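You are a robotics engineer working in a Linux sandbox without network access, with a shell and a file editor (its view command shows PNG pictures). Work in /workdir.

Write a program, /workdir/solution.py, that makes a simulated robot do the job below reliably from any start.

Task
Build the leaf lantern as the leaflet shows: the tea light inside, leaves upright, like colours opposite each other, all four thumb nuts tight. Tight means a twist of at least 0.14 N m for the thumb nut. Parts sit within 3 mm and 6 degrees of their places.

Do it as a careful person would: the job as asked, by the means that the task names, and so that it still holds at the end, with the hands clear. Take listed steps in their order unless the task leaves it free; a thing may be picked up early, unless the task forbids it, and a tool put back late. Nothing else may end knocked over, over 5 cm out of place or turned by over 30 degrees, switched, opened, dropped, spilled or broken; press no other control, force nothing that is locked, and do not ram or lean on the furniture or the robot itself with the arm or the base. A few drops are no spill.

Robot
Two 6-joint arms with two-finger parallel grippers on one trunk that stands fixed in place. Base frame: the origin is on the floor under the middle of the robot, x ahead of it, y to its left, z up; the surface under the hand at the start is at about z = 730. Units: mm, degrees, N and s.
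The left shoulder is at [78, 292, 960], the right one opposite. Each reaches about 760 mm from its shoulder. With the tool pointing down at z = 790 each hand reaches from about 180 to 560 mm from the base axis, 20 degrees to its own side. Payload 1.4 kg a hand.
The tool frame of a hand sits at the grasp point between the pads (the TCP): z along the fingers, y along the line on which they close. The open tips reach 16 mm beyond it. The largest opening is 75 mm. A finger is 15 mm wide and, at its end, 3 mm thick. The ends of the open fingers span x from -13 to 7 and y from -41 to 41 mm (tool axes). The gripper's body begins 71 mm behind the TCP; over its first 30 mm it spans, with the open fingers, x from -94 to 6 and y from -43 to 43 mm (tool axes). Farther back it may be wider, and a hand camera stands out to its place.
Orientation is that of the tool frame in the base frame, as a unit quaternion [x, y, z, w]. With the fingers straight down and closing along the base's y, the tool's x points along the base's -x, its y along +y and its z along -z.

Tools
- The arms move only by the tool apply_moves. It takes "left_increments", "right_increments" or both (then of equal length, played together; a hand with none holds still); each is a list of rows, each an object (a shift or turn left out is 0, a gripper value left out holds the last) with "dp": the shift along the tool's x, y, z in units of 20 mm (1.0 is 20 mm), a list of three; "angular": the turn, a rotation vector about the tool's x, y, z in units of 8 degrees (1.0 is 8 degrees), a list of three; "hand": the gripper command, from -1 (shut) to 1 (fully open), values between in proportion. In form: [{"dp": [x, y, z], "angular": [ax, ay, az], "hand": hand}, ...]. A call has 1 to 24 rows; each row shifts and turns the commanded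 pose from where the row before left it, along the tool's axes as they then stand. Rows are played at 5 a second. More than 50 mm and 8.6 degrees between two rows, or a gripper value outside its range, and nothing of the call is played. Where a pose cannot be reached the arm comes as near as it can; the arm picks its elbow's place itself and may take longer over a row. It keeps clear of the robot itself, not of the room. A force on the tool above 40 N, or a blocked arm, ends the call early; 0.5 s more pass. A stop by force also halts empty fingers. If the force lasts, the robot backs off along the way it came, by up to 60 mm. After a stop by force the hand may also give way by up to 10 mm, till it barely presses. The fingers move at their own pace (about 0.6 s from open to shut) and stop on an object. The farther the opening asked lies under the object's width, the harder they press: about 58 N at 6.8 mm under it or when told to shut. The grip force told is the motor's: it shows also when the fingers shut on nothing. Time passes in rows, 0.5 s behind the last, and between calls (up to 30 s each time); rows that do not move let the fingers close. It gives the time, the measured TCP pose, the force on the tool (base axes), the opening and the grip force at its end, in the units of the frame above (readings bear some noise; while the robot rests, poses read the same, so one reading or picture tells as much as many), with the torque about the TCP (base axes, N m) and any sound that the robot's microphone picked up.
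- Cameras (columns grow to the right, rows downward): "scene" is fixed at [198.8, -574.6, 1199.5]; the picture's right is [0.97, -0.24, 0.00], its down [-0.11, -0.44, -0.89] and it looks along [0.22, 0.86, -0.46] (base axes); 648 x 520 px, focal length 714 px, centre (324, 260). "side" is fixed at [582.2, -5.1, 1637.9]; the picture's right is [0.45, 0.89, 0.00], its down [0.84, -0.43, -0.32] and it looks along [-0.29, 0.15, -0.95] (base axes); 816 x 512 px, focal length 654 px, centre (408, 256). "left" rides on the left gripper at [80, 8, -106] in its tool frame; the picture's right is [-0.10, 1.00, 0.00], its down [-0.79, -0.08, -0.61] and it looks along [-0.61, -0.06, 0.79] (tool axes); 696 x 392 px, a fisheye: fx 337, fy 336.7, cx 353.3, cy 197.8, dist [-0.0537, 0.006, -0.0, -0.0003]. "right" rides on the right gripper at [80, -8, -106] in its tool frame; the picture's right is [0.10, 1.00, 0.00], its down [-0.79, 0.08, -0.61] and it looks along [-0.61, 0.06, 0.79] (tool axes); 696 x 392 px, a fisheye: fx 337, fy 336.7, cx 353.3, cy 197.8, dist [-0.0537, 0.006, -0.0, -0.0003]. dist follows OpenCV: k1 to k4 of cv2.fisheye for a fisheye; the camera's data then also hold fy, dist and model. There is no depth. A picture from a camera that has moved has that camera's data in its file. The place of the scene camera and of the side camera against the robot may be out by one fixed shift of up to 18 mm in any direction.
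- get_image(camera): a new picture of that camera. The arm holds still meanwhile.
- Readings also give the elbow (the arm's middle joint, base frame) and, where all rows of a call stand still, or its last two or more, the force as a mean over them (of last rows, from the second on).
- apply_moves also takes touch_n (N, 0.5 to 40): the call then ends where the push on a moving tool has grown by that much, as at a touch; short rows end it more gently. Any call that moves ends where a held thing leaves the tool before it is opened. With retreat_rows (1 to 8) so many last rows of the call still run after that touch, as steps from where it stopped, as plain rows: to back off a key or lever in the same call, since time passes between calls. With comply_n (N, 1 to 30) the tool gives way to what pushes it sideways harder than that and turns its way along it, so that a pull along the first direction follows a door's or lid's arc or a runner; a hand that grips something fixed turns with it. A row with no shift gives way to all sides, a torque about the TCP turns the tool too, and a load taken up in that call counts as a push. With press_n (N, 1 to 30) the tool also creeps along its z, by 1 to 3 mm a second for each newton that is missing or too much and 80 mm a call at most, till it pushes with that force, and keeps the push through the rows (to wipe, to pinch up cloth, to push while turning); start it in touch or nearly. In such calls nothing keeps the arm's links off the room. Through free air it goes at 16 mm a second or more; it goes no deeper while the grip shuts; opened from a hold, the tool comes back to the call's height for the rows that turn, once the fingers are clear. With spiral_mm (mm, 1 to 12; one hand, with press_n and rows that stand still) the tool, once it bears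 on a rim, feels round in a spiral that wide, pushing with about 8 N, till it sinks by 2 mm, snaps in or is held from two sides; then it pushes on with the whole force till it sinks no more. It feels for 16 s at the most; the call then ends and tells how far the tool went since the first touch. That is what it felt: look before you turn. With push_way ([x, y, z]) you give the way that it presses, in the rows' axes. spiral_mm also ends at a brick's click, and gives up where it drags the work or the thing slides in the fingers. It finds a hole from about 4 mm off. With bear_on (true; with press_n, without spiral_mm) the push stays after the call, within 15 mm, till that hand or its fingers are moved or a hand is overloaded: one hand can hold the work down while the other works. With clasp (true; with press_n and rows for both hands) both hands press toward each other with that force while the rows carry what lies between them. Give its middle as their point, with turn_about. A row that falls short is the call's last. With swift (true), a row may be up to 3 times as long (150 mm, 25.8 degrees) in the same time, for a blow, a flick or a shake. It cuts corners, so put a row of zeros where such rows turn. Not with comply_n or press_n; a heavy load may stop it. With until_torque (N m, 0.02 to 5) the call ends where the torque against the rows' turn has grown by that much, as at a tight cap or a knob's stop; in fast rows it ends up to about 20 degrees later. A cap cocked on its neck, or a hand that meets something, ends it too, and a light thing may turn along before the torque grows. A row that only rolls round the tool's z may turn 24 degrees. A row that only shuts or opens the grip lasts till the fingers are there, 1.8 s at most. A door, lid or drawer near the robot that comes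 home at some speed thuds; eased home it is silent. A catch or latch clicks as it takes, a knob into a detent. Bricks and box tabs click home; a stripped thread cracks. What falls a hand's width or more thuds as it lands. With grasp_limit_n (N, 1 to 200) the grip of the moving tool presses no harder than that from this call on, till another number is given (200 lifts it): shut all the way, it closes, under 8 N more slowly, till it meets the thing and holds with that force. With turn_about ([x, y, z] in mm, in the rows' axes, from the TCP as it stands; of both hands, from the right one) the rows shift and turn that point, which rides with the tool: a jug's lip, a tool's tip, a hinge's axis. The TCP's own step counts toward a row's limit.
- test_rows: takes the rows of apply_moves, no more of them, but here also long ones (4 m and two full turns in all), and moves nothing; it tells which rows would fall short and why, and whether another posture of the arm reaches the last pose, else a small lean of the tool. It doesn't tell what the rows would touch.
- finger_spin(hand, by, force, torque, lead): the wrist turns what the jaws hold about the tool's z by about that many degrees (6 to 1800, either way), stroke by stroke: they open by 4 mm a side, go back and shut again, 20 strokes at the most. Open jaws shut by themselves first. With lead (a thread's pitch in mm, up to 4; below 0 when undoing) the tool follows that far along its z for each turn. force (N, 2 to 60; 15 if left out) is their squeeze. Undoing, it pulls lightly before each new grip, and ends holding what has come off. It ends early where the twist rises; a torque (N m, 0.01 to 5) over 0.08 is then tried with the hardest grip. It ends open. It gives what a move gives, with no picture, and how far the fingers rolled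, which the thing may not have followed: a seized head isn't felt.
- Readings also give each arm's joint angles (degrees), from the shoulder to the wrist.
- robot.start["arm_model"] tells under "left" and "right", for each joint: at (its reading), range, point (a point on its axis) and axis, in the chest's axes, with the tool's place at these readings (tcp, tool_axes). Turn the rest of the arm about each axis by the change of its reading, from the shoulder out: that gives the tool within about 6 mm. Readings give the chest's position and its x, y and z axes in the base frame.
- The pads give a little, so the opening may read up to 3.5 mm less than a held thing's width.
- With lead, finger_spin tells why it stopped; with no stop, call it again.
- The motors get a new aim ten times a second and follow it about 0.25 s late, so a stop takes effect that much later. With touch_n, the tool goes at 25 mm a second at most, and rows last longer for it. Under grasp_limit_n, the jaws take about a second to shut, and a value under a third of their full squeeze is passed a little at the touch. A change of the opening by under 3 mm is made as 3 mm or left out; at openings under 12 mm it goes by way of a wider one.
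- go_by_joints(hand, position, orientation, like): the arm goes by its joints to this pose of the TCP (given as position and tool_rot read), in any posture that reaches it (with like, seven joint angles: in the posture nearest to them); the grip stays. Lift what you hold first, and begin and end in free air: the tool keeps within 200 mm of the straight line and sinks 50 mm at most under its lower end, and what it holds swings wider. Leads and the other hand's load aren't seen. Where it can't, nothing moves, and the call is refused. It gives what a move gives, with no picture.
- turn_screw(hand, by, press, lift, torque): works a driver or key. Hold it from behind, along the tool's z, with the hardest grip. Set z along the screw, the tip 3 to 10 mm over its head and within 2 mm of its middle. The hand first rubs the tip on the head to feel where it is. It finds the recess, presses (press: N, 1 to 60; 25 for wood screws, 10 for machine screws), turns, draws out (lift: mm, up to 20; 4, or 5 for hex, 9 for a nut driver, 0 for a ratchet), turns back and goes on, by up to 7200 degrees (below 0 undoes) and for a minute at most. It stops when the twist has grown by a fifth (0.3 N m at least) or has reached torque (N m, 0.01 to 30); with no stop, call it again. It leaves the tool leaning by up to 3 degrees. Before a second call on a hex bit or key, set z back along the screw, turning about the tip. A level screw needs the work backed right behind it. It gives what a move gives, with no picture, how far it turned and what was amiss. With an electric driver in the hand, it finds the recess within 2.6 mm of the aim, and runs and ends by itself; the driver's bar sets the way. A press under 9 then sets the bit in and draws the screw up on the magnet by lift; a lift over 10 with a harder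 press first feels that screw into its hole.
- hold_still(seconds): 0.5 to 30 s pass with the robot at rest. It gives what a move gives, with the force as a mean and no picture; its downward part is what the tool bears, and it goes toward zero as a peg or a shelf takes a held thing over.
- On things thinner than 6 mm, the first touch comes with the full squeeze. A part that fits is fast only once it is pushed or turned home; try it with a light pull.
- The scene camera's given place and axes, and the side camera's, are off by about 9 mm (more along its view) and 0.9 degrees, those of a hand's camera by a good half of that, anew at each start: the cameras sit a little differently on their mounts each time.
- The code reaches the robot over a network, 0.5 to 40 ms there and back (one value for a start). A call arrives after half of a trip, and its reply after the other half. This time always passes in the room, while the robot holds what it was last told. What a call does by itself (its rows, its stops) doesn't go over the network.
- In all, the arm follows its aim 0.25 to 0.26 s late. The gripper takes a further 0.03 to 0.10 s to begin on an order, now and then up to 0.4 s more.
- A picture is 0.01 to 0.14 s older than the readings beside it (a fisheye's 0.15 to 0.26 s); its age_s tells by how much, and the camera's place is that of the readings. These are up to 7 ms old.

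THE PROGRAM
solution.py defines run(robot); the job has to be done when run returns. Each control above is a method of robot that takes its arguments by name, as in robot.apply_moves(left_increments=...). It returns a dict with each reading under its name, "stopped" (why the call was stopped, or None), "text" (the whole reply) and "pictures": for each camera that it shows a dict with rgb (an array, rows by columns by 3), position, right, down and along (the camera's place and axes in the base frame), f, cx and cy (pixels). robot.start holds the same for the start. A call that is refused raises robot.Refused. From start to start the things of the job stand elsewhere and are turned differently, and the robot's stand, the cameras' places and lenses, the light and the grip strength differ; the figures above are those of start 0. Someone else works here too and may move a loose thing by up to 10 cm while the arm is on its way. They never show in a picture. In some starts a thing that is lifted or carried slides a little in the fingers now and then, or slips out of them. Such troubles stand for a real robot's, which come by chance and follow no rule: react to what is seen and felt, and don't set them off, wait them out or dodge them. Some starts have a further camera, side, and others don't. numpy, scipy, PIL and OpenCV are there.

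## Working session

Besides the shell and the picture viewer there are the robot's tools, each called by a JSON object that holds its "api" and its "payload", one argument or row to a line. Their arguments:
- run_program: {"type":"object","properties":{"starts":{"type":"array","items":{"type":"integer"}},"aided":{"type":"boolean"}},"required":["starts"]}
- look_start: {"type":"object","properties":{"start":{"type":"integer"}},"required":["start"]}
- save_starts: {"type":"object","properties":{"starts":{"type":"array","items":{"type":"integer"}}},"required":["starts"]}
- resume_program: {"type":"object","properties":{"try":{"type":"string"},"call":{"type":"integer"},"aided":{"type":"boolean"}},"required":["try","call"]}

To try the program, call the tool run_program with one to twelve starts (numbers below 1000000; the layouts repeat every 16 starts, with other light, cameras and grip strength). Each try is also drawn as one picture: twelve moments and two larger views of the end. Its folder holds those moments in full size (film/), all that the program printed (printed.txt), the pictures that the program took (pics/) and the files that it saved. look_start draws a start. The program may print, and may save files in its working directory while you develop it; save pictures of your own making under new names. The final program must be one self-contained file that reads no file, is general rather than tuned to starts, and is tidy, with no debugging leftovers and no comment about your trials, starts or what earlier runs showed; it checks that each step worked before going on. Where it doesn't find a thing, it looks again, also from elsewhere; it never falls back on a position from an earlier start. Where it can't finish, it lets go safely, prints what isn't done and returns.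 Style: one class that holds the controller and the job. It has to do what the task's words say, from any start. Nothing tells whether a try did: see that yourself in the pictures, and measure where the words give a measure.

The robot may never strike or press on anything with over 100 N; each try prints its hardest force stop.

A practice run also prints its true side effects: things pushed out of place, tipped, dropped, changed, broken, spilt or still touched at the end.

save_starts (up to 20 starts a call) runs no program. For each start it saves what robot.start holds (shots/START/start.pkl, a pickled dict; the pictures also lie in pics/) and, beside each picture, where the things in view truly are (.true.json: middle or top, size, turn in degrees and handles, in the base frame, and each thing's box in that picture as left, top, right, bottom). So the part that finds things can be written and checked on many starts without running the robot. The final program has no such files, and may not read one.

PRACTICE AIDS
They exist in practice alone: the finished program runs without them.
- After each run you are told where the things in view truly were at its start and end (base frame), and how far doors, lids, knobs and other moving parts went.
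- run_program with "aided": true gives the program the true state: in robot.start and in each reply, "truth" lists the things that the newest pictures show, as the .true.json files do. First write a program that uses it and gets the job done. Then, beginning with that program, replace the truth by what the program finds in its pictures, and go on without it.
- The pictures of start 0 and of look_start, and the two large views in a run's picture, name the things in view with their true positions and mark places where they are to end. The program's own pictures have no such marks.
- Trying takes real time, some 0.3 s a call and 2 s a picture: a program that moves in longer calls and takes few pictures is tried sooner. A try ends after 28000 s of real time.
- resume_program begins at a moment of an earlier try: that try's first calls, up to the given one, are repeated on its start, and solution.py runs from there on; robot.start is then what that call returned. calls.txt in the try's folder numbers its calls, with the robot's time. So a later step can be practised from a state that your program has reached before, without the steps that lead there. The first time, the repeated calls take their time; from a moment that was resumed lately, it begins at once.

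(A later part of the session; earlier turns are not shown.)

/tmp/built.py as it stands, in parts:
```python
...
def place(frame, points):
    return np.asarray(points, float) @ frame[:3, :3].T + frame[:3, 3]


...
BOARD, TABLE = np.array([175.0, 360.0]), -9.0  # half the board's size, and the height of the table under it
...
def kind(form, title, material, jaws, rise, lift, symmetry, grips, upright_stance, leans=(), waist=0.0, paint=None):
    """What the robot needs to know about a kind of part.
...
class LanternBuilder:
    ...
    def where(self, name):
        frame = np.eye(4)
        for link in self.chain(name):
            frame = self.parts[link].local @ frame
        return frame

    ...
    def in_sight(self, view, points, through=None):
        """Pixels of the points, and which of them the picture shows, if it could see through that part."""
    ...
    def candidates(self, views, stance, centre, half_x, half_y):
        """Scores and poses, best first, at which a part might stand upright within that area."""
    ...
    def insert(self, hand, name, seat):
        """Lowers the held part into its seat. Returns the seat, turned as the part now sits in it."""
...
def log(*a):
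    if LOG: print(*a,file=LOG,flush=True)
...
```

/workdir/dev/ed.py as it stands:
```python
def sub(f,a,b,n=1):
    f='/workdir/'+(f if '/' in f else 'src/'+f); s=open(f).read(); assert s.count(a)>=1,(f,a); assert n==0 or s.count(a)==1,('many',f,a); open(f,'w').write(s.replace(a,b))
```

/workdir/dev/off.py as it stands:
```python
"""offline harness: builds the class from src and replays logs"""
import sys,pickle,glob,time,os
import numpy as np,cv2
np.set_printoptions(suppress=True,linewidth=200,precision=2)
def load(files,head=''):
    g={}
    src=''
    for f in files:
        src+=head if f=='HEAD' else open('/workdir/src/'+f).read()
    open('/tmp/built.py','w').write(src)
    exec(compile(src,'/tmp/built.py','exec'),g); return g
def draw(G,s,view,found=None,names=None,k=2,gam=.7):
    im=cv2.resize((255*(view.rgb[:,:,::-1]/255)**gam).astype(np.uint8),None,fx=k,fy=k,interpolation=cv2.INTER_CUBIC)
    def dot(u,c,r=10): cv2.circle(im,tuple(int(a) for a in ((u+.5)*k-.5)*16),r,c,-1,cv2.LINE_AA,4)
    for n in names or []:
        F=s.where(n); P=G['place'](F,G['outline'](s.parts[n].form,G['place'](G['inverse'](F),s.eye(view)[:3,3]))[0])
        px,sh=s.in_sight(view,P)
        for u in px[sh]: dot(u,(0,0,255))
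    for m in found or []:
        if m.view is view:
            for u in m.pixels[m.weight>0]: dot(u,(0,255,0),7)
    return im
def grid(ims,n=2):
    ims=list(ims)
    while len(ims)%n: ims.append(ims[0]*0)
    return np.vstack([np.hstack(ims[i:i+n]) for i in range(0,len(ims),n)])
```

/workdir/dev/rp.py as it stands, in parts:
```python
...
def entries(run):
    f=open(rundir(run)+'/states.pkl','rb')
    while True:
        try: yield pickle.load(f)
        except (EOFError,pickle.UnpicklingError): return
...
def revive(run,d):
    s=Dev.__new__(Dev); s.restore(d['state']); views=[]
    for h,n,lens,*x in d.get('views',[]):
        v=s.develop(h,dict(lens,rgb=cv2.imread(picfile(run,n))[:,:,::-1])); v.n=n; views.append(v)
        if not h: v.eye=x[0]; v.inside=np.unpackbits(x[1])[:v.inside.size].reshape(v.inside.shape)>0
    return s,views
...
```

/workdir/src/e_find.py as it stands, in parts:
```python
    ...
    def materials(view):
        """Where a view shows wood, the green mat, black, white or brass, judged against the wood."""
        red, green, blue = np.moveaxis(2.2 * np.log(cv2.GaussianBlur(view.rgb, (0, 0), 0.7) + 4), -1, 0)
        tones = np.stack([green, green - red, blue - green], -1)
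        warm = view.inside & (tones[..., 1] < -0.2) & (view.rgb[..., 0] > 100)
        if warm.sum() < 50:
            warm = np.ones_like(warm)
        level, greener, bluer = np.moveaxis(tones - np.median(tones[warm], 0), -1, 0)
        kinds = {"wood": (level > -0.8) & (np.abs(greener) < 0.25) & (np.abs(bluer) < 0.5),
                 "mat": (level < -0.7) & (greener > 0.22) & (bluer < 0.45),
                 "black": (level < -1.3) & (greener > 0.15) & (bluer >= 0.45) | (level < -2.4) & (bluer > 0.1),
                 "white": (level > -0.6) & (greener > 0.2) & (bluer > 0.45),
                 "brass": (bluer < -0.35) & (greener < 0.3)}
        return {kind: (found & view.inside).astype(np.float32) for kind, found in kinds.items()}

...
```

```bash
cd /workdir; cat src/i_nuts.py src/j_job.py src/z_run.py; cat dev/mk.sh dev/x8.py dev/x11.py; cat dev/devmix.py
```

```text
    # ------------------------------------------------------------------------ turning the nuts

    def rod_axis(self, name, height=None):
        """A frame on the rod that bears the nut, square with the base, at the nut's foot or at that height."""
        x, y, z = self.parts[name].local[:3, 3]
        return self.where("base") @ pose([50 * np.sign(x), 50 * np.sign(y), height or max(z, NUT_DOWN + 1.5)])

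    def on_nut(self, plan, yaw):
        return self.rod_axis(plan.name) @ upright([0, 0, 0], yaw) @ plan.grip

    def round_rod(self, plan, first, last, step):
        """Aims that take the hand round the nut from the first yaw to the last."""
        return [self.reading_for(plan.hand, self.on_nut(plan, yaw)) for yaw in np.linspace(first, last, int(abs(last - first) / step) + 2)]

    def stroke(self, plan, first, last, press=2):
        """Turns the gripped nut, with the command press mm too low. Returns the twist beyond what is read while it runs free."""
        part, twists = self.parts[plan.name], self.twists[plan.name]
        self.run_rows(plan.hand, [shifted(aim, -press * Z) for aim in self.round_rod(plan, first, last, 12)], rest=2, swing=12.4, swift=True)
        self.turned[plan.name] += (first - last) / 360
        part.local = pose([*part.local[:2, 3], max(part.local[2, 3] - PITCH * (first - last) / 360, NUT_DOWN)], part.local[:3, :3])
        twists.append(self.reply[plan.hand + "_torque"][2])
        return twists[-1] - np.median(twists)

    def take_nut(self, plan, look=True):
        """Closes the fingers on a nut that is on its rod."""
        if look:
            if not self.watch(plan.hand, plan.name, (8, 4, 2)):
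                self.lose(plan.name, "is not on its rod")
            if length(twist_between(self.on_nut(plan, plan.first), self.where(plan.hand))[:3]) > 6:
                self.correct(plan.hand, self.on_nut(plan, plan.first), pace=12)
                self.watch(plan.hand, plan.name)
        self.steer(plan.hand, self.on_nut(plan, plan.first), 1.4)
        self.set_opening(plan.hand, 0, grasp_limit_n=FULL_SQUEEZE if plan.pin is None else NUT_SQUEEZE)
        if abs(self.width(plan.hand) - self.parts[plan.name].kind.width) > 3:
            self.bar(plan.hand, self.on_nut(plan, plan.first), "has missed the thumb nut")

    def leave_nut(self, plan, yaw):
        """Takes the push and the twist off the nut, and opens the fingers."""
        self.go(plan.hand, self.on_nut(plan, yaw + 2), rest=0)
        self.set_opening(plan.hand, self.arms[plan.hand].release)

    def start_nut(self, hand, name, seat):
        """Gives the nut that has just been set on its rod a first turn, and leaves it there."""
        part, yaw = self.parts[name], yaw_of(seat.frame)
        plan = SimpleNamespace(name=name, hand=hand, grip=inverse(part.local))
        vars(part).update(seated(seat))
        self.twists[name], self.turned[name], self.arms[hand].load = [], 0.0, None
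        self.stroke(plan, yaw, yaw - seat.sweep, 3)
        self.leave_nut(plan, yaw - seat.sweep)
        if not self.watch(hand, name):
            self.lose(name, "has not stayed on its rod")
        self.back_off(hand)

    def pin_down(self, hand, pin):
        """Presses the closed fingertips on the roof, so that the lantern does not turn with a nut."""
        spot, self.arms[hand].release = inverse(self.where("base")) @ pin, 0
        self.watch(hand, "roof", (8, 4, 2))
        self.steer(hand, self.where("base") @ spot, 2.5)
        self.run_rows(hand, [shifted(self.arms[hand].aim, -9 * Z)], pace=4)
        for _ in range(3):
            if self.reply[hand + "_force"][2] < 9:
                self.run_rows(hand, [shifted(self.arms[hand].aim, -3 * Z)])

    def come_to_nut(self, name, pinned):
        """Brings one hand over the nut, and the other one onto the roof or out of the way. Returns the plan for the strokes."""
        plan = self.plan_strokes(name, pinned)
        hand, helper = plan.hand, OTHER[plan.hand]
        self.arms[hand].release, self.arms[helper].watching = 34, False
        above = shifted(self.on_nut(plan, plan.first), 25 * Z)
        self.make_room(hand, [self.on_nut(plan, yaw) for yaw in np.linspace(plan.first, plan.last, 5)], 34)
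        self.travel(hand, above, 34)
        if plan.pin is not None:
            self.travel(helper, shifted(plan.pin, 20 * Z), 0, clearance=4)
            self.travel(hand, above, 34, clearance=4)
            self.pin_down(helper, plan.pin)
        return plan

    def swing_back(self, plan, yaw):
        self.run_rows(plan.hand, self.round_rod(plan, yaw, plan.first, 14), swing=15, swift=True)

    def run_down(self, name):
        """Runs a nut down its rod in long strokes, until it is near the roof."""
        if self.turned[name] > FREE_TURNS - 0.1:
            return
        plan = self.come_to_nut(name, False)
        while True:
            self.take_nut(plan)
            last = max(plan.last, plan.first - 360 * (FREE_TURNS - self.turned[name]))
            if self.stroke(plan, plan.first, last) > 0.15:
                self.turned[name] = FREE_TURNS
            self.leave_nut(plan, last)
            if self.turned[name] > FREE_TURNS - 0.1:
                return self.back_off(plan.hand)
            self.swing_back(plan, last)

    def tighten(self, name):
        """Turns a nut on in small steps, feeling the twist after each, until it is tight."""
        plan = self.come_to_nut(name, True)
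        press, felt = 11 if plan.pin is None else 2, [0.0]
        for count in range(int(4 * 360 / (plan.first - plan.last))):
            self.take_nut(plan, count % 2 == 0 or plan.pin is None)
            yaw, tight = plan.first, False
            while yaw > plan.last and not tight:
                step = min(11.25 if felt[-1] < 0.2 else 3, yaw - plan.last)
                felt.append(self.stroke(plan, yaw, yaw - step, press))
                yaw, tight = yaw - step, felt[-1] > 1.3 * TIGHT or min(felt[-2:]) > TIGHT or min(felt[-5:]) > 0.8 * TIGHT
            self.leave_nut(plan, yaw)
            if tight:
                for hand in HANDS:
                    self.back_off(hand)
                self.watch(plan.hand, name)
                return
            self.swing_back(plan, yaw)
        raise self.Trouble("the thumb nut does not come tight")

    # ------------------------------------------------------------------------ the job

    def attempt(self, step, *arguments):
        """Does a step; after any trouble, frees the hands from the work and begins the step anew."""
        for tries in range(1, TRIES + 1):
            try:
                if tries > 1:
                    self.recover()
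                return step(*arguments)
            except self.Trouble:
                if tries == TRIES:
                    raise

    def recover(self):
        for hand, arm in self.arms.items():
            if not arm.load and self.width(hand) < arm.release - 3:
                self.set_opening(hand, arm.release)
            if arm.load != "base":
                self.back_off(hand)
                arm.aim = self.reading(hand)

    def find_missing(self):
        for name in list(self.missing):
            self.search(name)

    def waiting(self, names):
        """Those of the parts that are not yet built in."""
        return [name for name in names if name not in self.family("base")]

    def install(self, names, seat):
        """Builds one of these parts in at the seat, unless one is there. Returns its name."""
        self.find_missing()
        for name in names:
            if name in self.family("base") and length(self.offset(name, seat)[:2]) < 10:
                return name
        hand, name = self.fetch(self.waiting(names), seat)
        seat = self.insert(hand, name, seat)
        if name in NUTS:
            self.start_nut(hand, name, seat)
        else:
            self.let_go(hand, name, seat)
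        return name

    def fasten(self, seat, tight):
        name = self.install(NUTS, seat)
        self.run_down(name)
        if tight:
            self.tighten(name)

    def clear_site(self):
        """Moves what lies in the way of the base, or would be too close beside the lantern to be taken."""
        self.find_missing()
        moving = length(self.site - self.where("base")).max() > 15
        for name in [arm.load for arm in self.arms.values() if arm.load]:
            self.set_aside(name)
        for name in self.loose():
            if moving and self.in_lane([name], self.site) or self.ease(name, self.where(name), self.surroundings(name, self.site)) > 14:
                self.set_aside(name)

    def bring_to(self, site, move, within):
        """Moves the base in that way until it is within so many mm and degrees of the site."""
        for _ in range(5):
            if self.parts["base"].parent or np.abs(twist_between(site, self.where("base"))).max() > within:
                move(site)

    def build(self):
        """The steps of the leaflet. Yields the name of each before it is done."""
        yield "the tea light"
        self.survey()
        self.site = self.choose_site()
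        if "light" in self.parts and self.plan("light", LIGHT_SEAT, 15).hand:
            self.attempt(self.install, ["light"], LIGHT_SEAT)
        self.attempt(self.clear_site)
        self.attempt(self.bring_to, self.site, self.drag_base, 11)
        self.attempt(self.install, ["light"], LIGHT_SEAT)
        yield "the posts"
        for place_for_post in POST_SEATS:
            self.attempt(self.install, POSTS, place_for_post)
        yield "the panes"
        first = self.attempt(self.install, PANES, PANE_SEATS[0])
        alike = [name for name in PANES if (name in self.red) == (first in self.red)]
        for place_for_pane in PANE_SEATS[1:3]:
            self.attempt(self.install, [name for name in PANES if name not in alike], place_for_pane)
        self.attempt(self.install, alike, PANE_SEATS[3])
        yield "the roof"
        self.attempt(self.install, ["roof"], ROOF_PLACE)
        yield "the thumb nuts"
        for tight, place_for_nut in product((False, True), NUT_SEATS):
            self.attempt(self.fasten, place_for_nut, tight)
        yield "the dome"
        self.parts["base"].kind = KINDS["lantern"]
        self.attempt(self.bring_to, pose(MAT), self.carry_lantern, 2)
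        self.attempt(self.install, ["dome"], DOME_SEAT)

    def stand_down(self):
        """Puts down what the hands hold, and takes them clear of the work."""
        for hand, arm in self.arms.items():
            if arm.load == "base":
                self.let_go(hand, "base", seat(pose(), parent=None))
            elif arm.load:
                self.set_aside(arm.load)
        for hand in HANDS:
            self.park(hand)

    def work(self):
        begun = []
        try:
            for step in self.build():
                begun.append(step)
            print("The lantern is built.")
        except (self.Trouble, self.robot.Refused) as trouble:
            print(f"The lantern is not finished: {begun[-1]} and all after that are not done, because {trouble}.")
        with suppress(self.Trouble, self.robot.Refused):
            if "base" in self.parts:
                self.attempt(self.stand_down)


def run(robot):
    LanternBuilder(robot).work()
#!/bin/sh
# usage: mk.sh [dev experiment file]   (no argument: clean build)
cd /workdir
if [ -n "$1" ]; then cat $(ls src/[a-y]*.py | sort) dev/devmix.py "$@" > solution.py; else cat $(ls src/*.py | sort) > solution.py; fi
python -m py_compile solution.py

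@guarded
def run(s):
    s.work()
TRIES=4
Dropper.odds=dict(light=.6,post=.7,nut=1)
_vp=LanternBuilder.viewpoints
Dropper.viewpoints=lambda s,p:_vp(s,p)[:8]
def job(s):
    def go(*a):
        try: s.attempt(*a)
        except s.Trouble as e:
            print('GIVEUP',end=' '); log('** GIVEUP')
            for n in list(s.missing): del s.missing[n]; gone.append(n)
            if s.handled in s.parts and s.handled not in s.family('base'): gone.append(s.handled)
            s.attempt(s.stand_down)
    gone=[]
    s.survey(); s.site=s.choose_site()
    if "light" in s.parts and s.plan("light", LIGHT_SEAT, 15).hand: go(s.install,['light'],LIGHT_SEAT)
    s.attempt(s.clear_site); s.attempt(s.bring_to,s.site,s.drag_base,11)
    if 'light' not in gone: go(s.install,['light'],LIGHT_SEAT)
    for k,p in enumerate(POST_SEATS): go(s.install,[n for n in POSTS if n not in gone],p)
    for p in NUT_SEATS[1:3]: go(s.install,[n for n in NUTS if n not in gone],p)
run=guarded(job,Dropper)


# ======== dev only
import pickle, time
np.set_printoptions(suppress=True,linewidth=220,precision=2)
LOG=open('log.txt','a') if __name__!='off' else None
def log(*a):
    if LOG: print(*a,file=LOG,flush=True)
class Spy:
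    def __init__(s,robot): s._r=robot; s.n=0; s.start=robot.start; s.Refused=robot.Refused; s.truth=robot.start.get('truth')
    def __getattr__(s,k):
        f=getattr(s._r,k)
        def g(**kw):
            r=f(**kw); s.n+=1
            if r.get('truth'): s.truth=r['truth']
            if k!='get_image':
                h='left' if ('left_increments' in kw or kw.get('hand')=='left') else 'right'
                o={a:b for a,b in kw.items() if 'increments' not in a}
                log(f'  #{s.n}',k,h,len(kw.get(h+'_increments',[])),o,'t',r.get('clock'),'w',r.get(h+'_grip_width'),'F',r.get(h+'_force'),'T',r.get(h+'_torque'),(r.get('stopped') or '')[:260],{a:b for a,b in r.items() if a not in s.start and 'mean' not in a and 'allow' not in a and a!='truth' and 'stopped' not in a } or '')
            return r
        return g
class Dev(LanternBuilder):
    def state(s):
        def pk(parts): return {n:dict({k:v for k,v in vars(p).items() if k not in('form','kind')},kind=next((k for k in KINDS if KINDS[k] is p.kind),None)) for n,p in parts.items()}
        return dict(parts=pk(s.parts),missing=pk(s.missing),arms=s.arms,reply={k:v for k,v in s.reply.items() if k not in('pictures','text','truth')},
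                    rest={k:v for k,v in vars(s).items() if k not in('parts','arms','reply','robot','missing','rng')})
    def restore(s,st):
        forms=dict(boar=board_shape,room=room_shape,plat=platform_shape)
        s.arms=st['arms']; s.reply=st['reply']; vars(s).update(st['rest'])
        def un(parts):
            out={}
            for n,p in parts.items():
                if n=='z': continue
                k=KINDS.get(p.get('kind') or n.rstrip('0123'))
                out[n]=SimpleNamespace(**dict({'haunts':[],'lost_at':p['local'][:3,3]},**dict(p,kind=k)),form=gripper_shape(s.arms[n].opening) if n in HANDS else k.form if k else forms[n[:4]]())
            return out
        s.parts=un(st['parts']); s.missing=un(st.get('missing',{}))
    def keep(s,tag,**kw):
        with open('states.pkl','ab') as f: pickle.dump(dict(tag=tag,n=s.robot.n,state=s.state(),**kw),f)
    def run_rows(s,hand,aims,*a,**k):
        A=s.arms[hand]; b=(A.aim,s.reading(hand))
        try: return super().run_rows(hand,aims,*a,**k)
        finally:
            with open('moves.pkl','ab') as f: pickle.dump((s.robot.n,hand,*b,A.aim,s.reading(hand),s.reply[hand+'_force'],s.reply[hand+'_joint angles']),f)
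    def snap(s,hand):
        v=super().snap(hand); v.n=s.robot.n; return v
    def study(s,views,names,reaches=(6,3,2),slack=None):
        if LOG: s.keep('study',views=[(v.hand,v.n,{k:x for k,x in v.lens.items() if k!='rgb'},getattr(v,'eye',None),None if v.hand else np.packbits(v.inside)) for v in views],names=names,reaches=reaches,slack=slack)
        b={n:s.parts[n].local for n in s.parts}
        f=super().study(views,names,reaches,slack)
        log('   look',[(v.hand,v.n) for v in views],'board %.2f'%s.parts['board'].support,*[f'{v.hand} {twist_between(b[v.hand],s.parts[v.hand].local)}' for v in views if v.hand],
            *['| %s %.2f/%d %s'%(n,s.parts[n].support,s.parts[n].marks,twist_between(b[n],s.parts[n].local)) for n in names if s.parts[n].marks>5])
        return f
    def resume(s,run,n):
        f=open(f'/workdir/runs/{run}/states.pkl','rb')
        while True:
            d=pickle.load(f)
            if d['tag']=='mark' and d['n']==n: break
        s.restore(d['state']); s.robot.n=n
        s.note(s.robot.start)
    def mark(s,t=''):
        s.keep('mark'); log('== MARK',s.robot.n,t,'t=%.0f'%s.reply['clock']); print(t,s.robot.n,end='; ')
    def attempt(s,step,*a):
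        def g(*a):
            try: return step(*a)
            except s.Trouble as e: log('!! TROUBLE',s.robot.n,e); print('[!%d %s]'%(s.robot.n,str(e)[:70]),end=' '); raise
        r=super().attempt(g,*a); s.mark(r if isinstance(r,str) else getattr(step,'__name__','')[:5]); return r
    def stroke(s,plan,*a):
        r=super().stroke(plan,*a); log('   stroke',plan.name,tuple(map(float,a)),'felt [%.2f]'%r,'left %.2f/%.2f'%(s.parts[plan.name].local[2,3]-NUT_DOWN,s.turned[plan.name])); return r
    def survey(s):
        super().survey(); log('missing',list(s.missing),'red',s.red,*[f'{n} {brief(s.where(n))};' for n in s.parts]); s.mark('survey')

def brief(a):
    if isinstance(a,np.ndarray) and a.shape==(4,4): return f'<{a[:3,3]} z{a[:3,2]} yaw {yaw_of(a):.0f}>'
    if isinstance(a,SimpleNamespace) and hasattr(a,'cost'): return '{'+' '.join(f'{k}={brief(v)}' for k,v in vars(a).items())+'}'
    if isinstance(a,(list,tuple)): return '['+' '.join(brief(x) for x in a[:6])+']'
    if isinstance(a,SimpleNamespace) and hasattr(a,'entry'): return 'seat'+brief(a.frame)
    if callable(a) or isinstance(a,SimpleNamespace): return '.'
    if isinstance(a,float): return '%.2f'%a
    return str(a)[:80]
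def trace(name,pre=True,post=False):
    f=getattr(LanternBuilder,name,None)
    if f is None: return
    def g(s,*a,**k):
        if pre: log('>>',name,*map(brief,a),*[f'{x}={brief(y)}' for x,y in k.items()])
        t=time.time(); r=f(s,*a,**k)
        if post: log('<<',name,*([] if pre else [x for x in a if isinstance(x,str)]),brief(r),'%.1fs'%(time.time()-t))
        return r
    g.__name__=name; setattr(Dev,name,g)
for n in 'pick insert let_go line_up lose install search drag_base carry_lantern pin_down set_aside fetch tighten run_down take_fallen start_nut recover clear_site travel back_off bar'.split(): trace(n)
for n in 'plan offset lookout locate choose_site plan_aside plan_righting plan_strokes regain follow_board'.split(): trace(n,False,True)
def guarded(fn,cls=None):
    def run(robot):
        s=(cls or Dev)(Spy(robot)); t=time.time()
        try: fn(s)
        except Exception as e:
            import traceback; log(traceback.format_exc()); print('EXC',s.robot.n,repr(e)[:200])
        print('%.0f s real, %.0f cpu'%(time.time()-t,time.process_time()))
    return run

def resumed(run_,n,until=None):
    """continues the job from a mark"""
    @guarded
    def run(s):
        s.resume(run_,n); s.turned=dict(dict.fromkeys(NUTS,0.),**s.turned); s.twists=dict({k:[] for k in NUTS},**s.twists)
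        Dev.survey=lambda s:None
        if s.robot.n>0 and any(k in s.family('base') for k in POSTS):
            Dev.clear_site=lambda s:None; Dev.drag_base=lambda s,site:None; Dev.choose_site=lambda s:s.site
        if length(s.site-pose(MAT)).max()>1e-6: Dev.choose_site=lambda s:s.site
        for step in s.build():
            if step==until: break
    return run

class Dropper(Dev):
    """lets chosen carries end in a drop, for practice"""
    odds={}; most=1
    def __init__(s,robot):
        super().__init__(robot); s.fuse=None; s.drops={}; s.rescue=False
        s.rng=np.random.default_rng(int(abs(sum(robot.start['left_joint angles']+robot.start['right_joint angles'])*1000+robot.start['pictures']['scene']['rgb'].sum()))%2**31)
        call=robot.apply_moves
        def moves(**k):
            h='left' if 'left_increments' in k else 'right'; rows=k[h+'_increments']
            if s.fuse is not None and s.arms[h].load:
                for i,r in enumerate(rows):
                    s.fuse-=length(np.array(r['dp']))>.2
                    if s.fuse<0:
                        s.fuse=None; w=s.width(h); log('** DROP',s.arms[h].load); print('*drop',end=' ')
                        call(**{h+'_increments':rows[:i]+[dict(r,hand=(w+6)/37.5-1)]})
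                        return dict(call(**{h+'_increments':[{'hand':-1}]}),stopped='the held thing left the tool')
            return call(**k)
        robot.apply_moves=moves
    def fetch(s,names,seat):
        s.fuse=None; return super().fetch(names,seat)
    def set_aside(s,*a):
        s.rescue=True; s.fuse=None
        try: return super().set_aside(*a)
        finally: s.rescue=False
    def pick(s,hand,name,grip):
        k=name.rstrip('0123')
        if not s.rescue and name not in s.drops and s.arms[hand].load!=name:
            s.drops[name]=s.rng.random()<s.odds.get(k,0)
            if s.drops[name]: s.fuse=int(s.rng.integers(2,13))
        return super().pick(hand,name,grip)
    def let_go(s,*a): s.fuse=None; return super().let_go(*a)
    def start_nut(s,*a): s.fuse=None; return super().start_nut(*a)
    def locate(s,name,views,*a):
        r=super().locate(name,views,*a)
        if r and not a: log('** FOUND',name,brief(s.where(name)),s.parts[name].parent,'%.2f'%s.parts[name].support); print('@%s %.0f,%.0f,%.0f L%.0f'%(name,*place(s.where(name),s.parts[name].kind.middle),lean_of(s.where(name))),end=' ')
        return r
```

```bash
cd /workdir/dev; cat sv.py; cat mat.py; ls ../runs | tail -14; cat ../runs/026_start201/printed.txt | head -c 1500
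```

```text
from rp import *
import re
for run in sys.argv[1:]:
  for R in sorted(glob.glob(f'/workdir/runs/{run}*')):
    run=os.path.basename(R)
    if not os.path.exists(R+'/states.pkl'): continue
    for d in entries(run):
        if d['tag']=='study' and len(d['views'])>6: break
    else: continue
    s,views=revive(run,d); old={}
    for n in ('roof','dome','light',*NUTS):
        if n in s.parts: old[n]=s.where(n); s.missing[n]=s.parts.pop(n)
    o=[]
    for n in list(s.missing):
        ok=s.locate(n,views,False)
        if ok:
            p=s.parts[n]; sh=[s.materials(v)[p.kind.material] for v in views]; si=[s.in_sight(v,place(s.where(n),p.kind.paint),n) for v in views]
            c=np.concatenate([im[tuple(px[k].round().astype(int).T[::-1])] for im,(px,k) in zip(sh,si)])
            s.fit(views,{n:(p.local,np.eye(6)*1e-4)},[n],(2,))
            o.append('%s d%.1f s%.2f c%.2f'%(n,min(length((s.where(n)-f)[:3,3]) for f in old.values()),p.support,c.mean()))
        else: o.append(n+' MISSING')
    print(run,*o,sep='|',flush=True)
from rp import *
ims=[]
for run,ns in (('021_start38',[248,252]),('021_start14',[96,99]),('021_start12',[210]),('021_start4',[12])):
    R=rundir(run); calls=[int(l.split()[0]) for l in open(R+'/calls.txt') if 'get_image' in l]
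    for n in ns:
        n=min(c for c in calls if c>=n); rgb=cv2.imread(picfile(run,n))[:,:,::-1].astype(np.float32)
        rgb=cv2.GaussianBlur(rgb,(0,0),0.8)
        k=LanternBuilder.materials(SimpleNamespace(rgb=rgb,seen=np.ones(rgb.shape[:2],bool)))
        o=rgb[:,:,::-1]*0.45+40
        for name,c in (('black',(255,0,0)),('brass',(0,0,255)),('white',(255,255,255)),('mat',(0,160,0))): o[k[name]>0]=0.5*o[k[name]>0]+0.5*np.array(c)
        ims.append(o.astype(np.uint8))
cv2.imwrite('../v/a.png',grid(ims,2))
024_start17
025_start17
026_start200
026_start201
026_start202
026_start203
026_start204
026_start205
026_start206
026_start207
026_start208
026_start209
026_start211
026_start214
survey 54; [!73 the tea light is nowhere to be seen] [!92 the tea light is nowhere to be seen] [!111 the tea light is nowhere to be seen] @light 56,-142,17 L0 clear 163; bring 192; *drop [!206 the tea light slipped out of the fingers] [!228 the tea light is nowhere to be seen] [!250 the tea light is nowhere to be seen] [!272 the tea light is nowhere to be seen] GIVEUP stand 273; *drop [!287 the post slipped out of the fingers] @post0 25,59,51 L0 post0 354; *drop [!369 the post slipped out of the fingers] @post1 58,86,52 L0 post1 432; *drop [!445 the post slipped out of the fingers] @post2 -33,261,54 L155 [!463 the post was not between the fingers] @post2 -34,260,56 L24 [!481 the post was not between the fingers] @post2 -31,264,54 L154 post2 557; *drop [!571 the post slipped out of the fingers] @post3 -5,257,50 L0 post3 624; *drop [!637 the thumb nut slipped out of the fingers] @nut2 -63,-65,7 L0 nut2 687; *drop [!701 the thumb nut slipped out of the fingers] @nut0 52,48,8 L0 [!723 the thumb nut slipped out of the fingers] @nut0 51,51,8 L0 nut0 762; 1336 s real, 215 cpu
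```

```bash
cd /workdir/dev; cat fd.py; cat rp.py; cat dry.py
```

```text
"""finder offline: fd.py RUN FROM count [out]"""
from rp import *
def gather(run,n0,count):
    views=[]
    for d in entries(run):
        if d['tag']=='study' and d['n']>n0 and d['names']==['base'] and d['state']['missing']:
            s,v=revive(run,d); s.study(v,d['names'],d['reaches']); views.append(s.freeze(v[0]))
            if len(views)==count: break
    for k,x in dict(handled=None,barred=[]).items(): vars(s).setdefault(k,x)
    return s,views
if __name__=='__main__':
    s,views=gather(sys.argv[1],int(sys.argv[2]),int(sys.argv[3])); name=list(s.missing)[0]; kind=s.missing[name].kind
    f0=s.fit
    def fit(views,priors,names,reaches):
        p=s.parts[name]; a=p.local; r=f0(views,priors,names,reaches); out.append((p.support,p.marks,place(a,kind.middle),lean_of(a),place(s.where(name),kind.middle),lean_of(s.where(name)))); return r
    out=[]; s.fit=fit; t=time.time(); ok=s.locate(name,views); print(name,ok,'%.1fs'%(time.time()-t),len(out),ok and (brief(s.where(name)),s.parts[name].slack))
    for k,o in sorted(enumerate(out),key=lambda e:-e[1][0])[:6]: print(k,'%.2f/%d'%o[:2],o[2].round(),'%.0f'%o[3],o[4].round(1),'%.0f'%o[5])
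    s.fit=f0
    if len(sys.argv)>4:
        c=place(s.where(name),kind.middle) if ok else s.missing[name].lost_at
        cv2.imwrite(sys.argv[4],grid([crop(s,v,None,[name] if ok else [],5 if kind.small else 2,c,(500,340)) for v in views[:6]],3 if len(views)>4 else 2))
    if ok and lean_of(s.where(name))>30:
        t=time.time()
        try: p=s.plan_righting(name); print(brief(p),'tilt %.0f'%np.degrees(np.arctan2(-p.grip[2,0],-p.grip[2,2])),'%.1fs'%(time.time()-t))
        except s.Trouble as e: print(e)
"""replay looks: rp.py RUN OUT n[,zoom[,name]] ..."""
from off import *
import types
def build():
    src=''.join(open(f).read() for f in sorted(glob.glob('/workdir/src/[a-y]*.py')))+open('/workdir/dev/devmix.py').read()
    open('/tmp/built.py','w').write(src); g={'__name__':'off'}; exec(compile(src,'/tmp/built.py','exec'),g); return g
G=build(); globals().update({k:v for k,v in G.items() if k[0]!='_' and k not in('log',)})
def rundir(run): return f'/workdir/runs/{run}' if os.path.isdir(f'/workdir/runs/{run}') else sorted(glob.glob(f'/workdir/runs/{run}*'))[-1]
def entries(run):
    f=open(rundir(run)+'/states.pkl','rb')
    while True:
        try: yield pickle.load(f)
        except (EOFError,pickle.UnpicklingError): return
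def picfile(run,n):
    R=rundir(run); calls=[int(l.split()[0]) for l in open(R+'/calls.txt') if 'get_image' in l]
    pics=sorted([f for f in glob.glob(R+'/pics/*.png') if not os.path.basename(f).startswith('000_')],key=lambda f:int(os.path.basename(f).split('_')[0]))
    return dict(zip(calls[::-1],pics[::-1]))[n]
def revive(run,d):
    s=Dev.__new__(Dev); s.restore(d['state']); views=[]
    for h,n,lens,*x in d.get('views',[]):
        v=s.develop(h,dict(lens,rgb=cv2.imread(picfile(run,n))[:,:,::-1])); v.n=n; views.append(v)
        if not h: v.eye=x[0]; v.inside=np.unpackbits(x[1])[:v.inside.size].reshape(v.inside.shape)>0
    return s,views
def crop(s,v,found,names,k,centre=None,size=(700,440),gam=.6):
    im=draw(G,s,v,found,names,k,gam)
    if centre is None: return im
    u=(project(v.lens,place(inverse(s.eye(v)),centre))+.5)*k
    return cv2.getRectSubPix(im,size,(float(u[0]),float(u[1])))
if __name__=='__main__':
    run=sys.argv[1]; ims=[]; E={}
    for d in entries(run):
        for v in d.get('views',[]):
            if v[0]: E[v[1]]=d
    for a in sys.argv[3:]:
        a=a.split(','); n=min(k for k in E if k>=int(a[0])); d=E[n]; s,views=revive(run,d)
        f=s.study(views,d['names'],d['reaches'],d['slack']); v=[v for v in views if v.n==n][0]
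        k=float(a[1]) if len(a)>1 else 1
        c=place(s.where(a[2]),[0,0,float(a[3]) if len(a)>3 else 10]) if len(a)>2 else None
        im=crop(s,v,f if k>1.5 else None,[] if len(a)>4 else ['board']+d['names'],k,c)
        if c is None: im=cv2.resize(im,(700,440)) if k==1 else im
        cv2.putText(im,str(n),(5,25),0,.8,(0,0,255),2); ims.append(im)
    cv2.imwrite(sys.argv[2],grid(ims,2 if ims[0].shape[1]<800 else 1))
"""kinematic dry run of the planners: dry.py layout..."""
from rp import *
import json
class Fake:
    def __init__(s,start): s.start=start; s.n=0
def truth_of(L):
    T={}
    for f in glob.glob(f'/workdir/shots/{L}/pics/*.true.json'):
        d=json.load(open(f))
        for t in (d if isinstance(d,list) else d['things']): T[(t['name'],tuple(t['centre']))]=t
    return list(T.values())
class Dry(Dev):
    def keep(s,*a,**k): pass
    def mark(s,t=''): pass
    def survey(s): pass
    def run_rows(s,hand,aims,opening=None,**k):
        A=s.arms[hand]; r=dict(s.reply)
        for a in aims:
            m=joints_of(hand,a)[1]
            if m<0: print('   REACH',hand,'%.0f'%m,brief(a))
        if aims: A.aim=aims[-1]; r[hand+'_position']=A.aim[:3,3]; r[hand+'_tool_rot']=Rotation.from_matrix(A.aim[:3,:3]).as_quat()
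        if opening is not None: r[hand+'_grip_width']=opening
        r[hand+'_torque']=[0,0,.3 if 'swing' in k and k['swing']==12.4 and len(aims)<4 else 0]
        s.note(r)
    def close_on(s,hand,name,*a): s.set_opening(hand,s.parts[name].kind.width)
    def watch(s,hand,name,*a,**k):
        if name in NUTS and s.parts[name].parent=='base': s.parts[name].local=pose([*s.parts[name].local[:2,3],NUT_DOWN])
        return True
    def pick(s,hand,name,grip):
        s.out.append(f"{name}:{hand[0]}{lean_of(grip@np.diag([-1,1,-1,1])):.0f}"+(f"r{np.degrees(grip[2,1]):.0f}" if abs(grip[2,1])>.01 else '')); super().pick(hand,name,grip)
    def set_aside(s,*a): s.out.append('ASIDE'); super().set_aside(*a)
    def lookout(s,*a):
        r=super().lookout(*a)
        if r is None: s.out.append('(blind)')
        return r
    def plan_strokes(s,n,p):
        r=super().plan_strokes(n,p); s.out.append(f"[{r.hand[0]}{r.first-r.last:.0f} "+('NOPIN' if r.pin is None else f"pin{lean_of(r.pin@np.diag([-1,1,-1,1])):.0f}")+f" c{r.cost:.0f}]"); return r
    def stroke(s,plan,*a):
        super().stroke(plan,*a); return .4*(s.turned[plan.name]>5.7)
    def take_nut(s,plan,look=True): s.go(plan.hand,s.on_nut(plan,plan.first))
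    def drag_base(s,site): s.out.append('drag'); super().drag_base(site)
    def choose_site(s):
        r=super().choose_site(); s.out.append(f"site{place(inverse(s.where('platform')),r[:3,3])[:2].round()} board{r[:2,3].round()}"); return r
    def attempt(s,step,*a):
        try: return step(*a)
        except s.Trouble as e: s.out.append('TROUBLE '+str(e)); raise
def make(L):
    st=pickle.load(open(f'/workdir/shots/{L}/start.pkl','rb')); s=Dry(Fake(st)); s.out=[]; tr=truth_of(L)
    o=np.array([*{0:(350,122),7:(350,122),1:(450,-28),2:(450,-28),3:(400,22),4:(400,-28),13:(400,-28),5:(500,22),6:(350,-28),8:(450,22),9:(400,72),10:(450,122),11:(500,-78),12:(500,-28),15:(500,-28),14:(350,22)}[int(L)%16],739.])
    for h in HANDS:
        s.arms[h].mount=inverse(s.reading(h))@camera_pose(st['pictures'][h]); s.run_rows(h,[mirrored(h,*REST)],75)
    s.lay_out(pose(o)); k=0; s.red={'pane0','pane3'}
    for t in tr:
        p=np.r_[(t['centre']-o)[:2],0]; n={'battery tea light':'light','lantern dome':'dome','lantern roof':'roof','thumb nut':f'nut{k}'}.get(t['name'])
        k+=t['name']=='thumb nut'
        if n: s.parts[n]=s.missing.pop(n); s.parts[n].local=upright(p,t['yaw']); s.parts[n].slack=FLAT
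    for n in list(s.missing):
        s.out.append('guess '+n); s.parts[n]=s.missing.pop(n); s.parts[n].local=upright([-110,-130+40*len(s.missing),0]); s.parts[n].slack=FLAT
    return s,o
if __name__=='__main__':
    for L in sys.argv[1:]:
        s,o=make(L); t=time.time()
        try: list(s.build())
        except s.Trouble: pass
        print(L,o[:2],'%.0fs'%(time.time()-t),*s.out,flush=True)
```

```bash
cd /workdir/dev; cat > t1.py <<'E'
from rp import *
import re
ims=[]
for R in sorted(glob.glob('/workdir/runs/026*'))+sorted(glob.glob('/workdir/runs/021*')):
    run=os.path.basename(R)
    for d in entries(run):
        if d['tag']=='study' and len(d['views'])>6: break
    s,views=revive(run,d)
    if 'light' in s.parts: f=s.where('light')
    else:
        p=s.missing['light']; f=s.candidates(views,p.kind.stance,[0,0],*(BOARD+25))[0][1]; s.parts['light']=p; p.local=f
    out=[]
    for v in views:
        red, green, blue = np.moveaxis(2.2 * np.log(cv2.GaussianBlur(v.rgb, (0, 0), 0.7) + 4), -1, 0)
        tones = np.stack([green, green - red, blue - green], -1)
        warm = v.inside & (tones[..., 1] < -0.2) & (v.rgb[..., 0] > 100)
        if warm.sum()<50: continue
        t=tones-np.median(tones[warm],0)
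        px,k=s.in_sight(v,place(f,s.parts['light'].kind.paint),'light')
        if k.sum()>10: out.append(np.r_[np.median(t[tuple(px[k].round().astype(int).T[::-1])],0),np.median(v.rgb[warm],0),np.median(v.rgb[tuple(px[k].round().astype(int).T[::-1])],0)])
    out=np.array(out); print(run,f[:2,3].round(),np.median(out,0).round(2), out[:,:3].min(0))
E
python t1.py
```

```text
026_start200 [ -12. -117.] [  0.73   0.32   0.53 197.   164.5  115.5  239.   231.5  210.  ] [0.57 0.31 0.47]
026_start201 [  56. -142.] [  0.67   0.27   0.4  194.   162.   116.   245.   227.   197.  ] [0.38 0.11 0.19]
026_start202 [-180.   37.] [  0.69   0.32   0.51 186.5  156.   111.   220.75 214.25 195.5 ] [0.61 0.31 0.46]
026_start203 [-162.  -25.] [  0.75   0.34   0.57 192.   164.   119.   231.75 237.   226.  ] [0.53 0.25 0.49]
026_start204 [-178.   27.] [  0.73   0.33   0.52 189.   157.   116.   242.5  235.5  220.5 ] [0.56 0.31 0.48]
026_start205 [-113.  -19.] [  0.86   0.33   0.53 182.   156.   113.5  227.   224.75 211.  ] [0.53 0.32 0.51]
026_start206 [-118.   84.] [  0.7    0.32   0.54 189.   156.   110.   244.   226.   199.5 ] [0.68 0.26 0.44]
026_start207 [-165.  -86.] [  0.71   0.35   0.55 194.   165.   117.   230.   232.5  222.  ] [0.46 0.32 0.51]
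026_start208 [ -57. -196.] [  0.74   0.32   0.54 177.   150.   105.   213.5  208.5  189.25] [0.63 0.29 0.5 ]
026_start209 [ -70. -312.] [  0.46   0.31   0.5  191.   163.   119.   209.5  202.5  190.  ] [0.37 0.28 0.41]
026_start211 [-172.  -66.] [  0.68   0.32   0.5  189.   156.   113.   233.   222.   201.5 ] [0.66 0.31 0.49]
026_start214 [-159.   66.] [  0.37   0.29   0.48 191.   162.   117.   205.5  200.5  181.5 ] [0.19 0.29 0.47]
021_start12 [-180.   28.] [  0.6    0.32   0.49 188.5  154.5  109.   223.   212.75 193.  ] [0.36 0.25 0.42]
021_start14 [-118.   84.] [  0.66   0.31   0.53 192.   163.   118.   232.5  227.   216.  ] [0.59 0.29 0.48]
021_start17 [ -70. -312.] [  0.49   0.31   0.48 199.   170.5  126.   206.   204.25 193.25] [0.33 0.28 0.41]
021_start19 [-172.  -66.] [  0.7    0.33   0.51 177.   150.   109.   212.   205.5  189.5 ] [0.63 0.31 0.5 ]
021_start21 [-169. -233.] [  0.7    0.33   0.48 213.   171.   125.   247.5  230.5  207.5 ] [0.37 0.28 0.46]
021_start32 [ -57. -196.] [  0.67   0.32   0.52 176.5  148.   103.5  211.25 200.5  180.5 ] [0.54 0.31 0.51]
021_start38 [-159.   66.] [  0.27   0.3    0.49 186.5  159.   115.5  188.5  184.5  170.  ] [0.05 0.28 0.47]
021_start4 [  10. -352.] [  0.43   0.3    0.49 187.   156.5  109.5  194.   188.5  168.75] [0.09 0.28 0.45]
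```

```bash
cd /workdir; python - <<'E'
import sys; sys.path.insert(0,'dev')
from ed import sub
sub('src/e_find.py','"white": (level > -0.6) & (greener > 0.2) & (bluer > 0.45),','"white": (level > -0.6) & (greener > 0.15) & (bluer > 0.25) | (level > 0.55) & (bluer > 0.1),')
E
cat dev/ed.py dev/lg.sh; (cd dev; python sv.py 026 > /tmp/sv.txt 2>&1 &) ; sh dev/lg.sh 026_start206 252 268 200; echo; sh dev/lg.sh 026_start214 222 232 200
```

```text
def sub(f,a,b,n=1):
    f='/workdir/'+(f if '/' in f else 'src/'+f); s=open(f).read(); assert s.count(a)>=1,(f,a); assert n==0 or s.count(a)==1,('many',f,a); open(f,'w').write(s.replace(a,b))
#!/bin/sh
# lg.sh RUN FROM TO : compact log between call numbers
awk -v a=$2 -v b=$3 '/^  #/{n=substr($1,2)+0} n>=a&&n<=b' /workdir/runs/$1/log.txt | sed -E 's/apply_moves //; s/ \{\} / /; s/\[ +/[/g; s/ +/ /g; s/-?0\. /0 /g; s/-?0\.\]/0]/g; s/ T \[[^]]*\]//' | cut -c1-${4:-230}
 #252 left 2 t 311.9 w 34.6 F [-0.2, 0.3, 0.3] 
 look [('left', 253)] board 0.94 left [-0.06 -0.78 -0.13 0.05 -0.01 0.16] | post2 0.85/89 [-0.05 0.1 -0.02 0 0 0.33] | base 0.92/221 [0.07 -0.36 0.04 -0.09 0.06 0.08] | light 1.00/24 [0 -0.04 0.03 0.0
 #254 left 3 t 313.1 w 34.6 F [0.7, 0.3, 0.3] 
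 look [('left', 255)] board 0.96 left [-0.05 -0.08 -0.15 0.04 0 -0.02] | post2 0.83/90 [0.17 -0.23 0.01 0.01 0.03 -0.36] | base 0.95/192 [0.01 -0.14 -0.14 0.03 -0.18 -0.09] | light 0.97/24 [0.03 -0.01
 #256 left 1 {'grasp_limit_n': 200} t 314.1 w 19.3 F [-0.1, -0.1, -0.8] 
 look [('left', 257)] board 0.93 left [-0.03 -0.22 -0.1 0 0.01 0.01] | post2 0.54/89 [0.17 0.45 0.01 -0.25 0.08 0.85] | base 0.95/186 [0.08 -0.3 -0.01 -0.01 0.03 0.03] | light 1.00/24 [-0.03 0.01 0.01
<< regain post2 False 0.2s
 look [('left', 257)] board 0.95 left [-0.02 0.04 -0.01 0 0.01 0 ] | post2 0.60/89 [0.1 -0.05 0.01 -0.12 0.05 0.02] | base 0.95/186 [0.04 -0.07 -0.02 -0.01 0.01 0 ] | light 1.00/24 [0 0 0 0 0 0] | pos
** DROP post2
 #258 left 3 t 316.0 w 25.3 F [0.3, 0.9, -1.0] 
 #259 left 1 t 316.9 w 19.1 F [0.2, 0.0, -0.4] 
>> lose post2 slipped out of the fingers
!! TROUBLE 259 the post slipped out of the fingers
>> recover
 #260 left 1 t 317.9 w 30.0 F [0.4, -0.5, 0.2] 
>> back_off left
>> back_off right
>> install [post0 post1 post2 post3] seat<[50 50 11.] z[0 0 1.] yaw 0>
>> search post2
>> travel left <[-61.66 329.48 165. ] z[0 0 -1.] yaw 100> 75
 #261 left 22 t 323.3 w 74.8 F [-0.9, 0.3, 0.1] 
 look [('left', 262)] board 0.92 left [0.36 0.35 -0.21 -0.06 -0.02 -0.02] | base 0.78/47 [-0.15 0.08 0.02 0.02 0.01 0.12]
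>> travel left <[-61.66 191.6 165. ] z[0 0 -1.] yaw -100> 75
 #263 left 24 t 328.7 w 74.8 F [0.2, 0.2, 0.1] 
 #264 left 17 t 332.6 w 74.8 F [-1.0, -0.1, -0.6] 
 look [('left', 265)] board 1.00 left [-1.23 -0.51 -0.08 0.09 -0.16 -0.13]
>> travel left <[-103.12 305.53 165. ] z[0 0 -1.] yaw 140> 75
!! TROUBLE 265 there is no free way for the left hand
>> recover
>> back_off left
>> back_off right
>> install [post0 post1 post2 post3] seat<[50 50 11.] z[0 0 1.] yaw 0>
>> search post2
>> travel left <[-61.66 329.48 165. ] z[0 0 -1.] yaw 100> 75
 #266 left 24 t 338.6 w 74.8 F [0.1, -1.3, 0.2] 
 #267 left 17 t 342.5 w 74.8 F [0.6, -0.7, -0.1] 
 look [('left', 268)] board 0.96 left [-0.17 -0.12 -0.06 0.05 -0.01 0.19] | base 0.78/47 [0.06 -0.08 0.03 0.03 0.02 0.03]
>> travel left <[-61.66 191.6 165. ] z[0 0 -1.] yaw -100> 75

 #223 left 3 t 272.7 w 35.4 F [-0.2, 0.1, 0.8] 
 look [('left', 224)] board 0.84 left [0.13 0.19 -0.12 -0.06 0.01 -0.03] | post2 0.98/45 [-0.31 0.18 0 -0.07 -0.03 0.42] | base 1.00/32 [-0.34 -0.36 0 0 0 -0.33] | post1 0.96/37 [-0.01 -0.02 0.13 0.01
 #225 left 1 {'grasp_limit_n': 200} t 273.6 w 19.2 F [-0.1, -0.2, 0.5] 
 look [('left', 226)] board 0.85 left [0.02 0.25 -0.02 -0.01 0.01 0.02] | post2 0.75/43 [-0.72 -0.4 0.01 0.09 -0.23 -0.39] | base 0.98/39 [0.53 -0.13 0 0 0 0.49] | post1 0.95/54 [0.02 0.01 -0.03 0.01 
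** DROP post2
 #227 left 4 t 275.5 w 25.4 F [-0.7, 0.1, -0.6] 
 #228 left 1 t 276.5 w 0.0 F [0.5, -0.4, -0.4] 
>> lose post2 slipped out of the fingers
!! TROUBLE 228 the post slipped out of the fingers
>> recover
 #229 left 1 t 277.4 w 30.0 F [0.8, -0.2, 0.7] 
>> back_off left
>> back_off right
>> install [post0 post1 post2 post3] seat<[-50 -50 11.] z[0 0 1.] yaw 0>
>> search post2
>> travel left <[-121.12 259.85 165. ] z[0 0 -1.] yaw 180> 75
!! TROUBLE 229 there is no free way for the left hand
>> recover
>> back_off left
>> back_off right
>> install [post0 post1 post2 post3] seat<[-50 -50 11.] z[0 0 1.] yaw 0>
>> search post2
>> travel left <[-121.12 259.85 165. ] z[0 0 -1.] yaw 180> 75
!! TROUBLE 229 there is no free way for the left hand
>> recover
>> back_off left
>> back_off right
>> install [post0 post1 post2 post3] seat<[-50 -50 11.] z[0 0 1.] yaw 0>
>> search post2
>> travel left <[-121.12 259.85 165. ] z[0 0 -1.] yaw 180> 75
!! TROUBLE 229 there is no free way for the left hand
** GIVEUP
>> travel left <[-59.82 441.7 232.07] z[-0.05 0 -1. ] yaw -177> clearance=-inf
 #230 left 15 t 282.7 w 30.0 F [-0.4, -0.5, 0.2] 
>> travel right <[-61.42 -394.7 230.96] z[0.01 -0.03 -1. ] yaw -179> clearance=-inf
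 #231 right 16 t 286.5 w 75.1 F [-1.1, -0.3, -0.7] 
== MARK 231 stand t=286
>> install [post0 post1 post3] seat<[-50 50 11.] z[0 0 1.] yaw 0>
<< offset post0 [100.06 -99.98 0 ] 0.0s
<< offset post1 [99.91 -0.04 0.19] 0.0s
>> fetch [post3] seat<[-50 50 11.] z[0 0 1.] yaw 0>
<< plan post3 {cost=3.05 name=post3 hand=left grip=<[-1.81 0 76.76] z[0.26 0 -0.97] yaw 180> end=<[5.03 48.23 12.14] z[0 0 1.] yaw -0> goal=<[3.2 48.22 88.9 ] z[0.26 0 -0.97] yaw 180>} 0.1s
<< lookout right <[5.73 -185.43 197.64] z[0.13 0.48 -0.87] yaw -105> 0.1s
>> travel right <[5.73 -185.43 197.64] z[0.13 0.48 -0.87] yaw -105> 75
 #232 right 15 t 290.2 w 75.1 F [-1.2, 0.0, 0.8] 
>> pick left post3 <[-1.81 0 76.76] z[0.26 0 -0.97] yaw 180>
>> travel left <[-51.88 315.04 124.77] z[0.26 0 -0.97] yaw 180> 35
```

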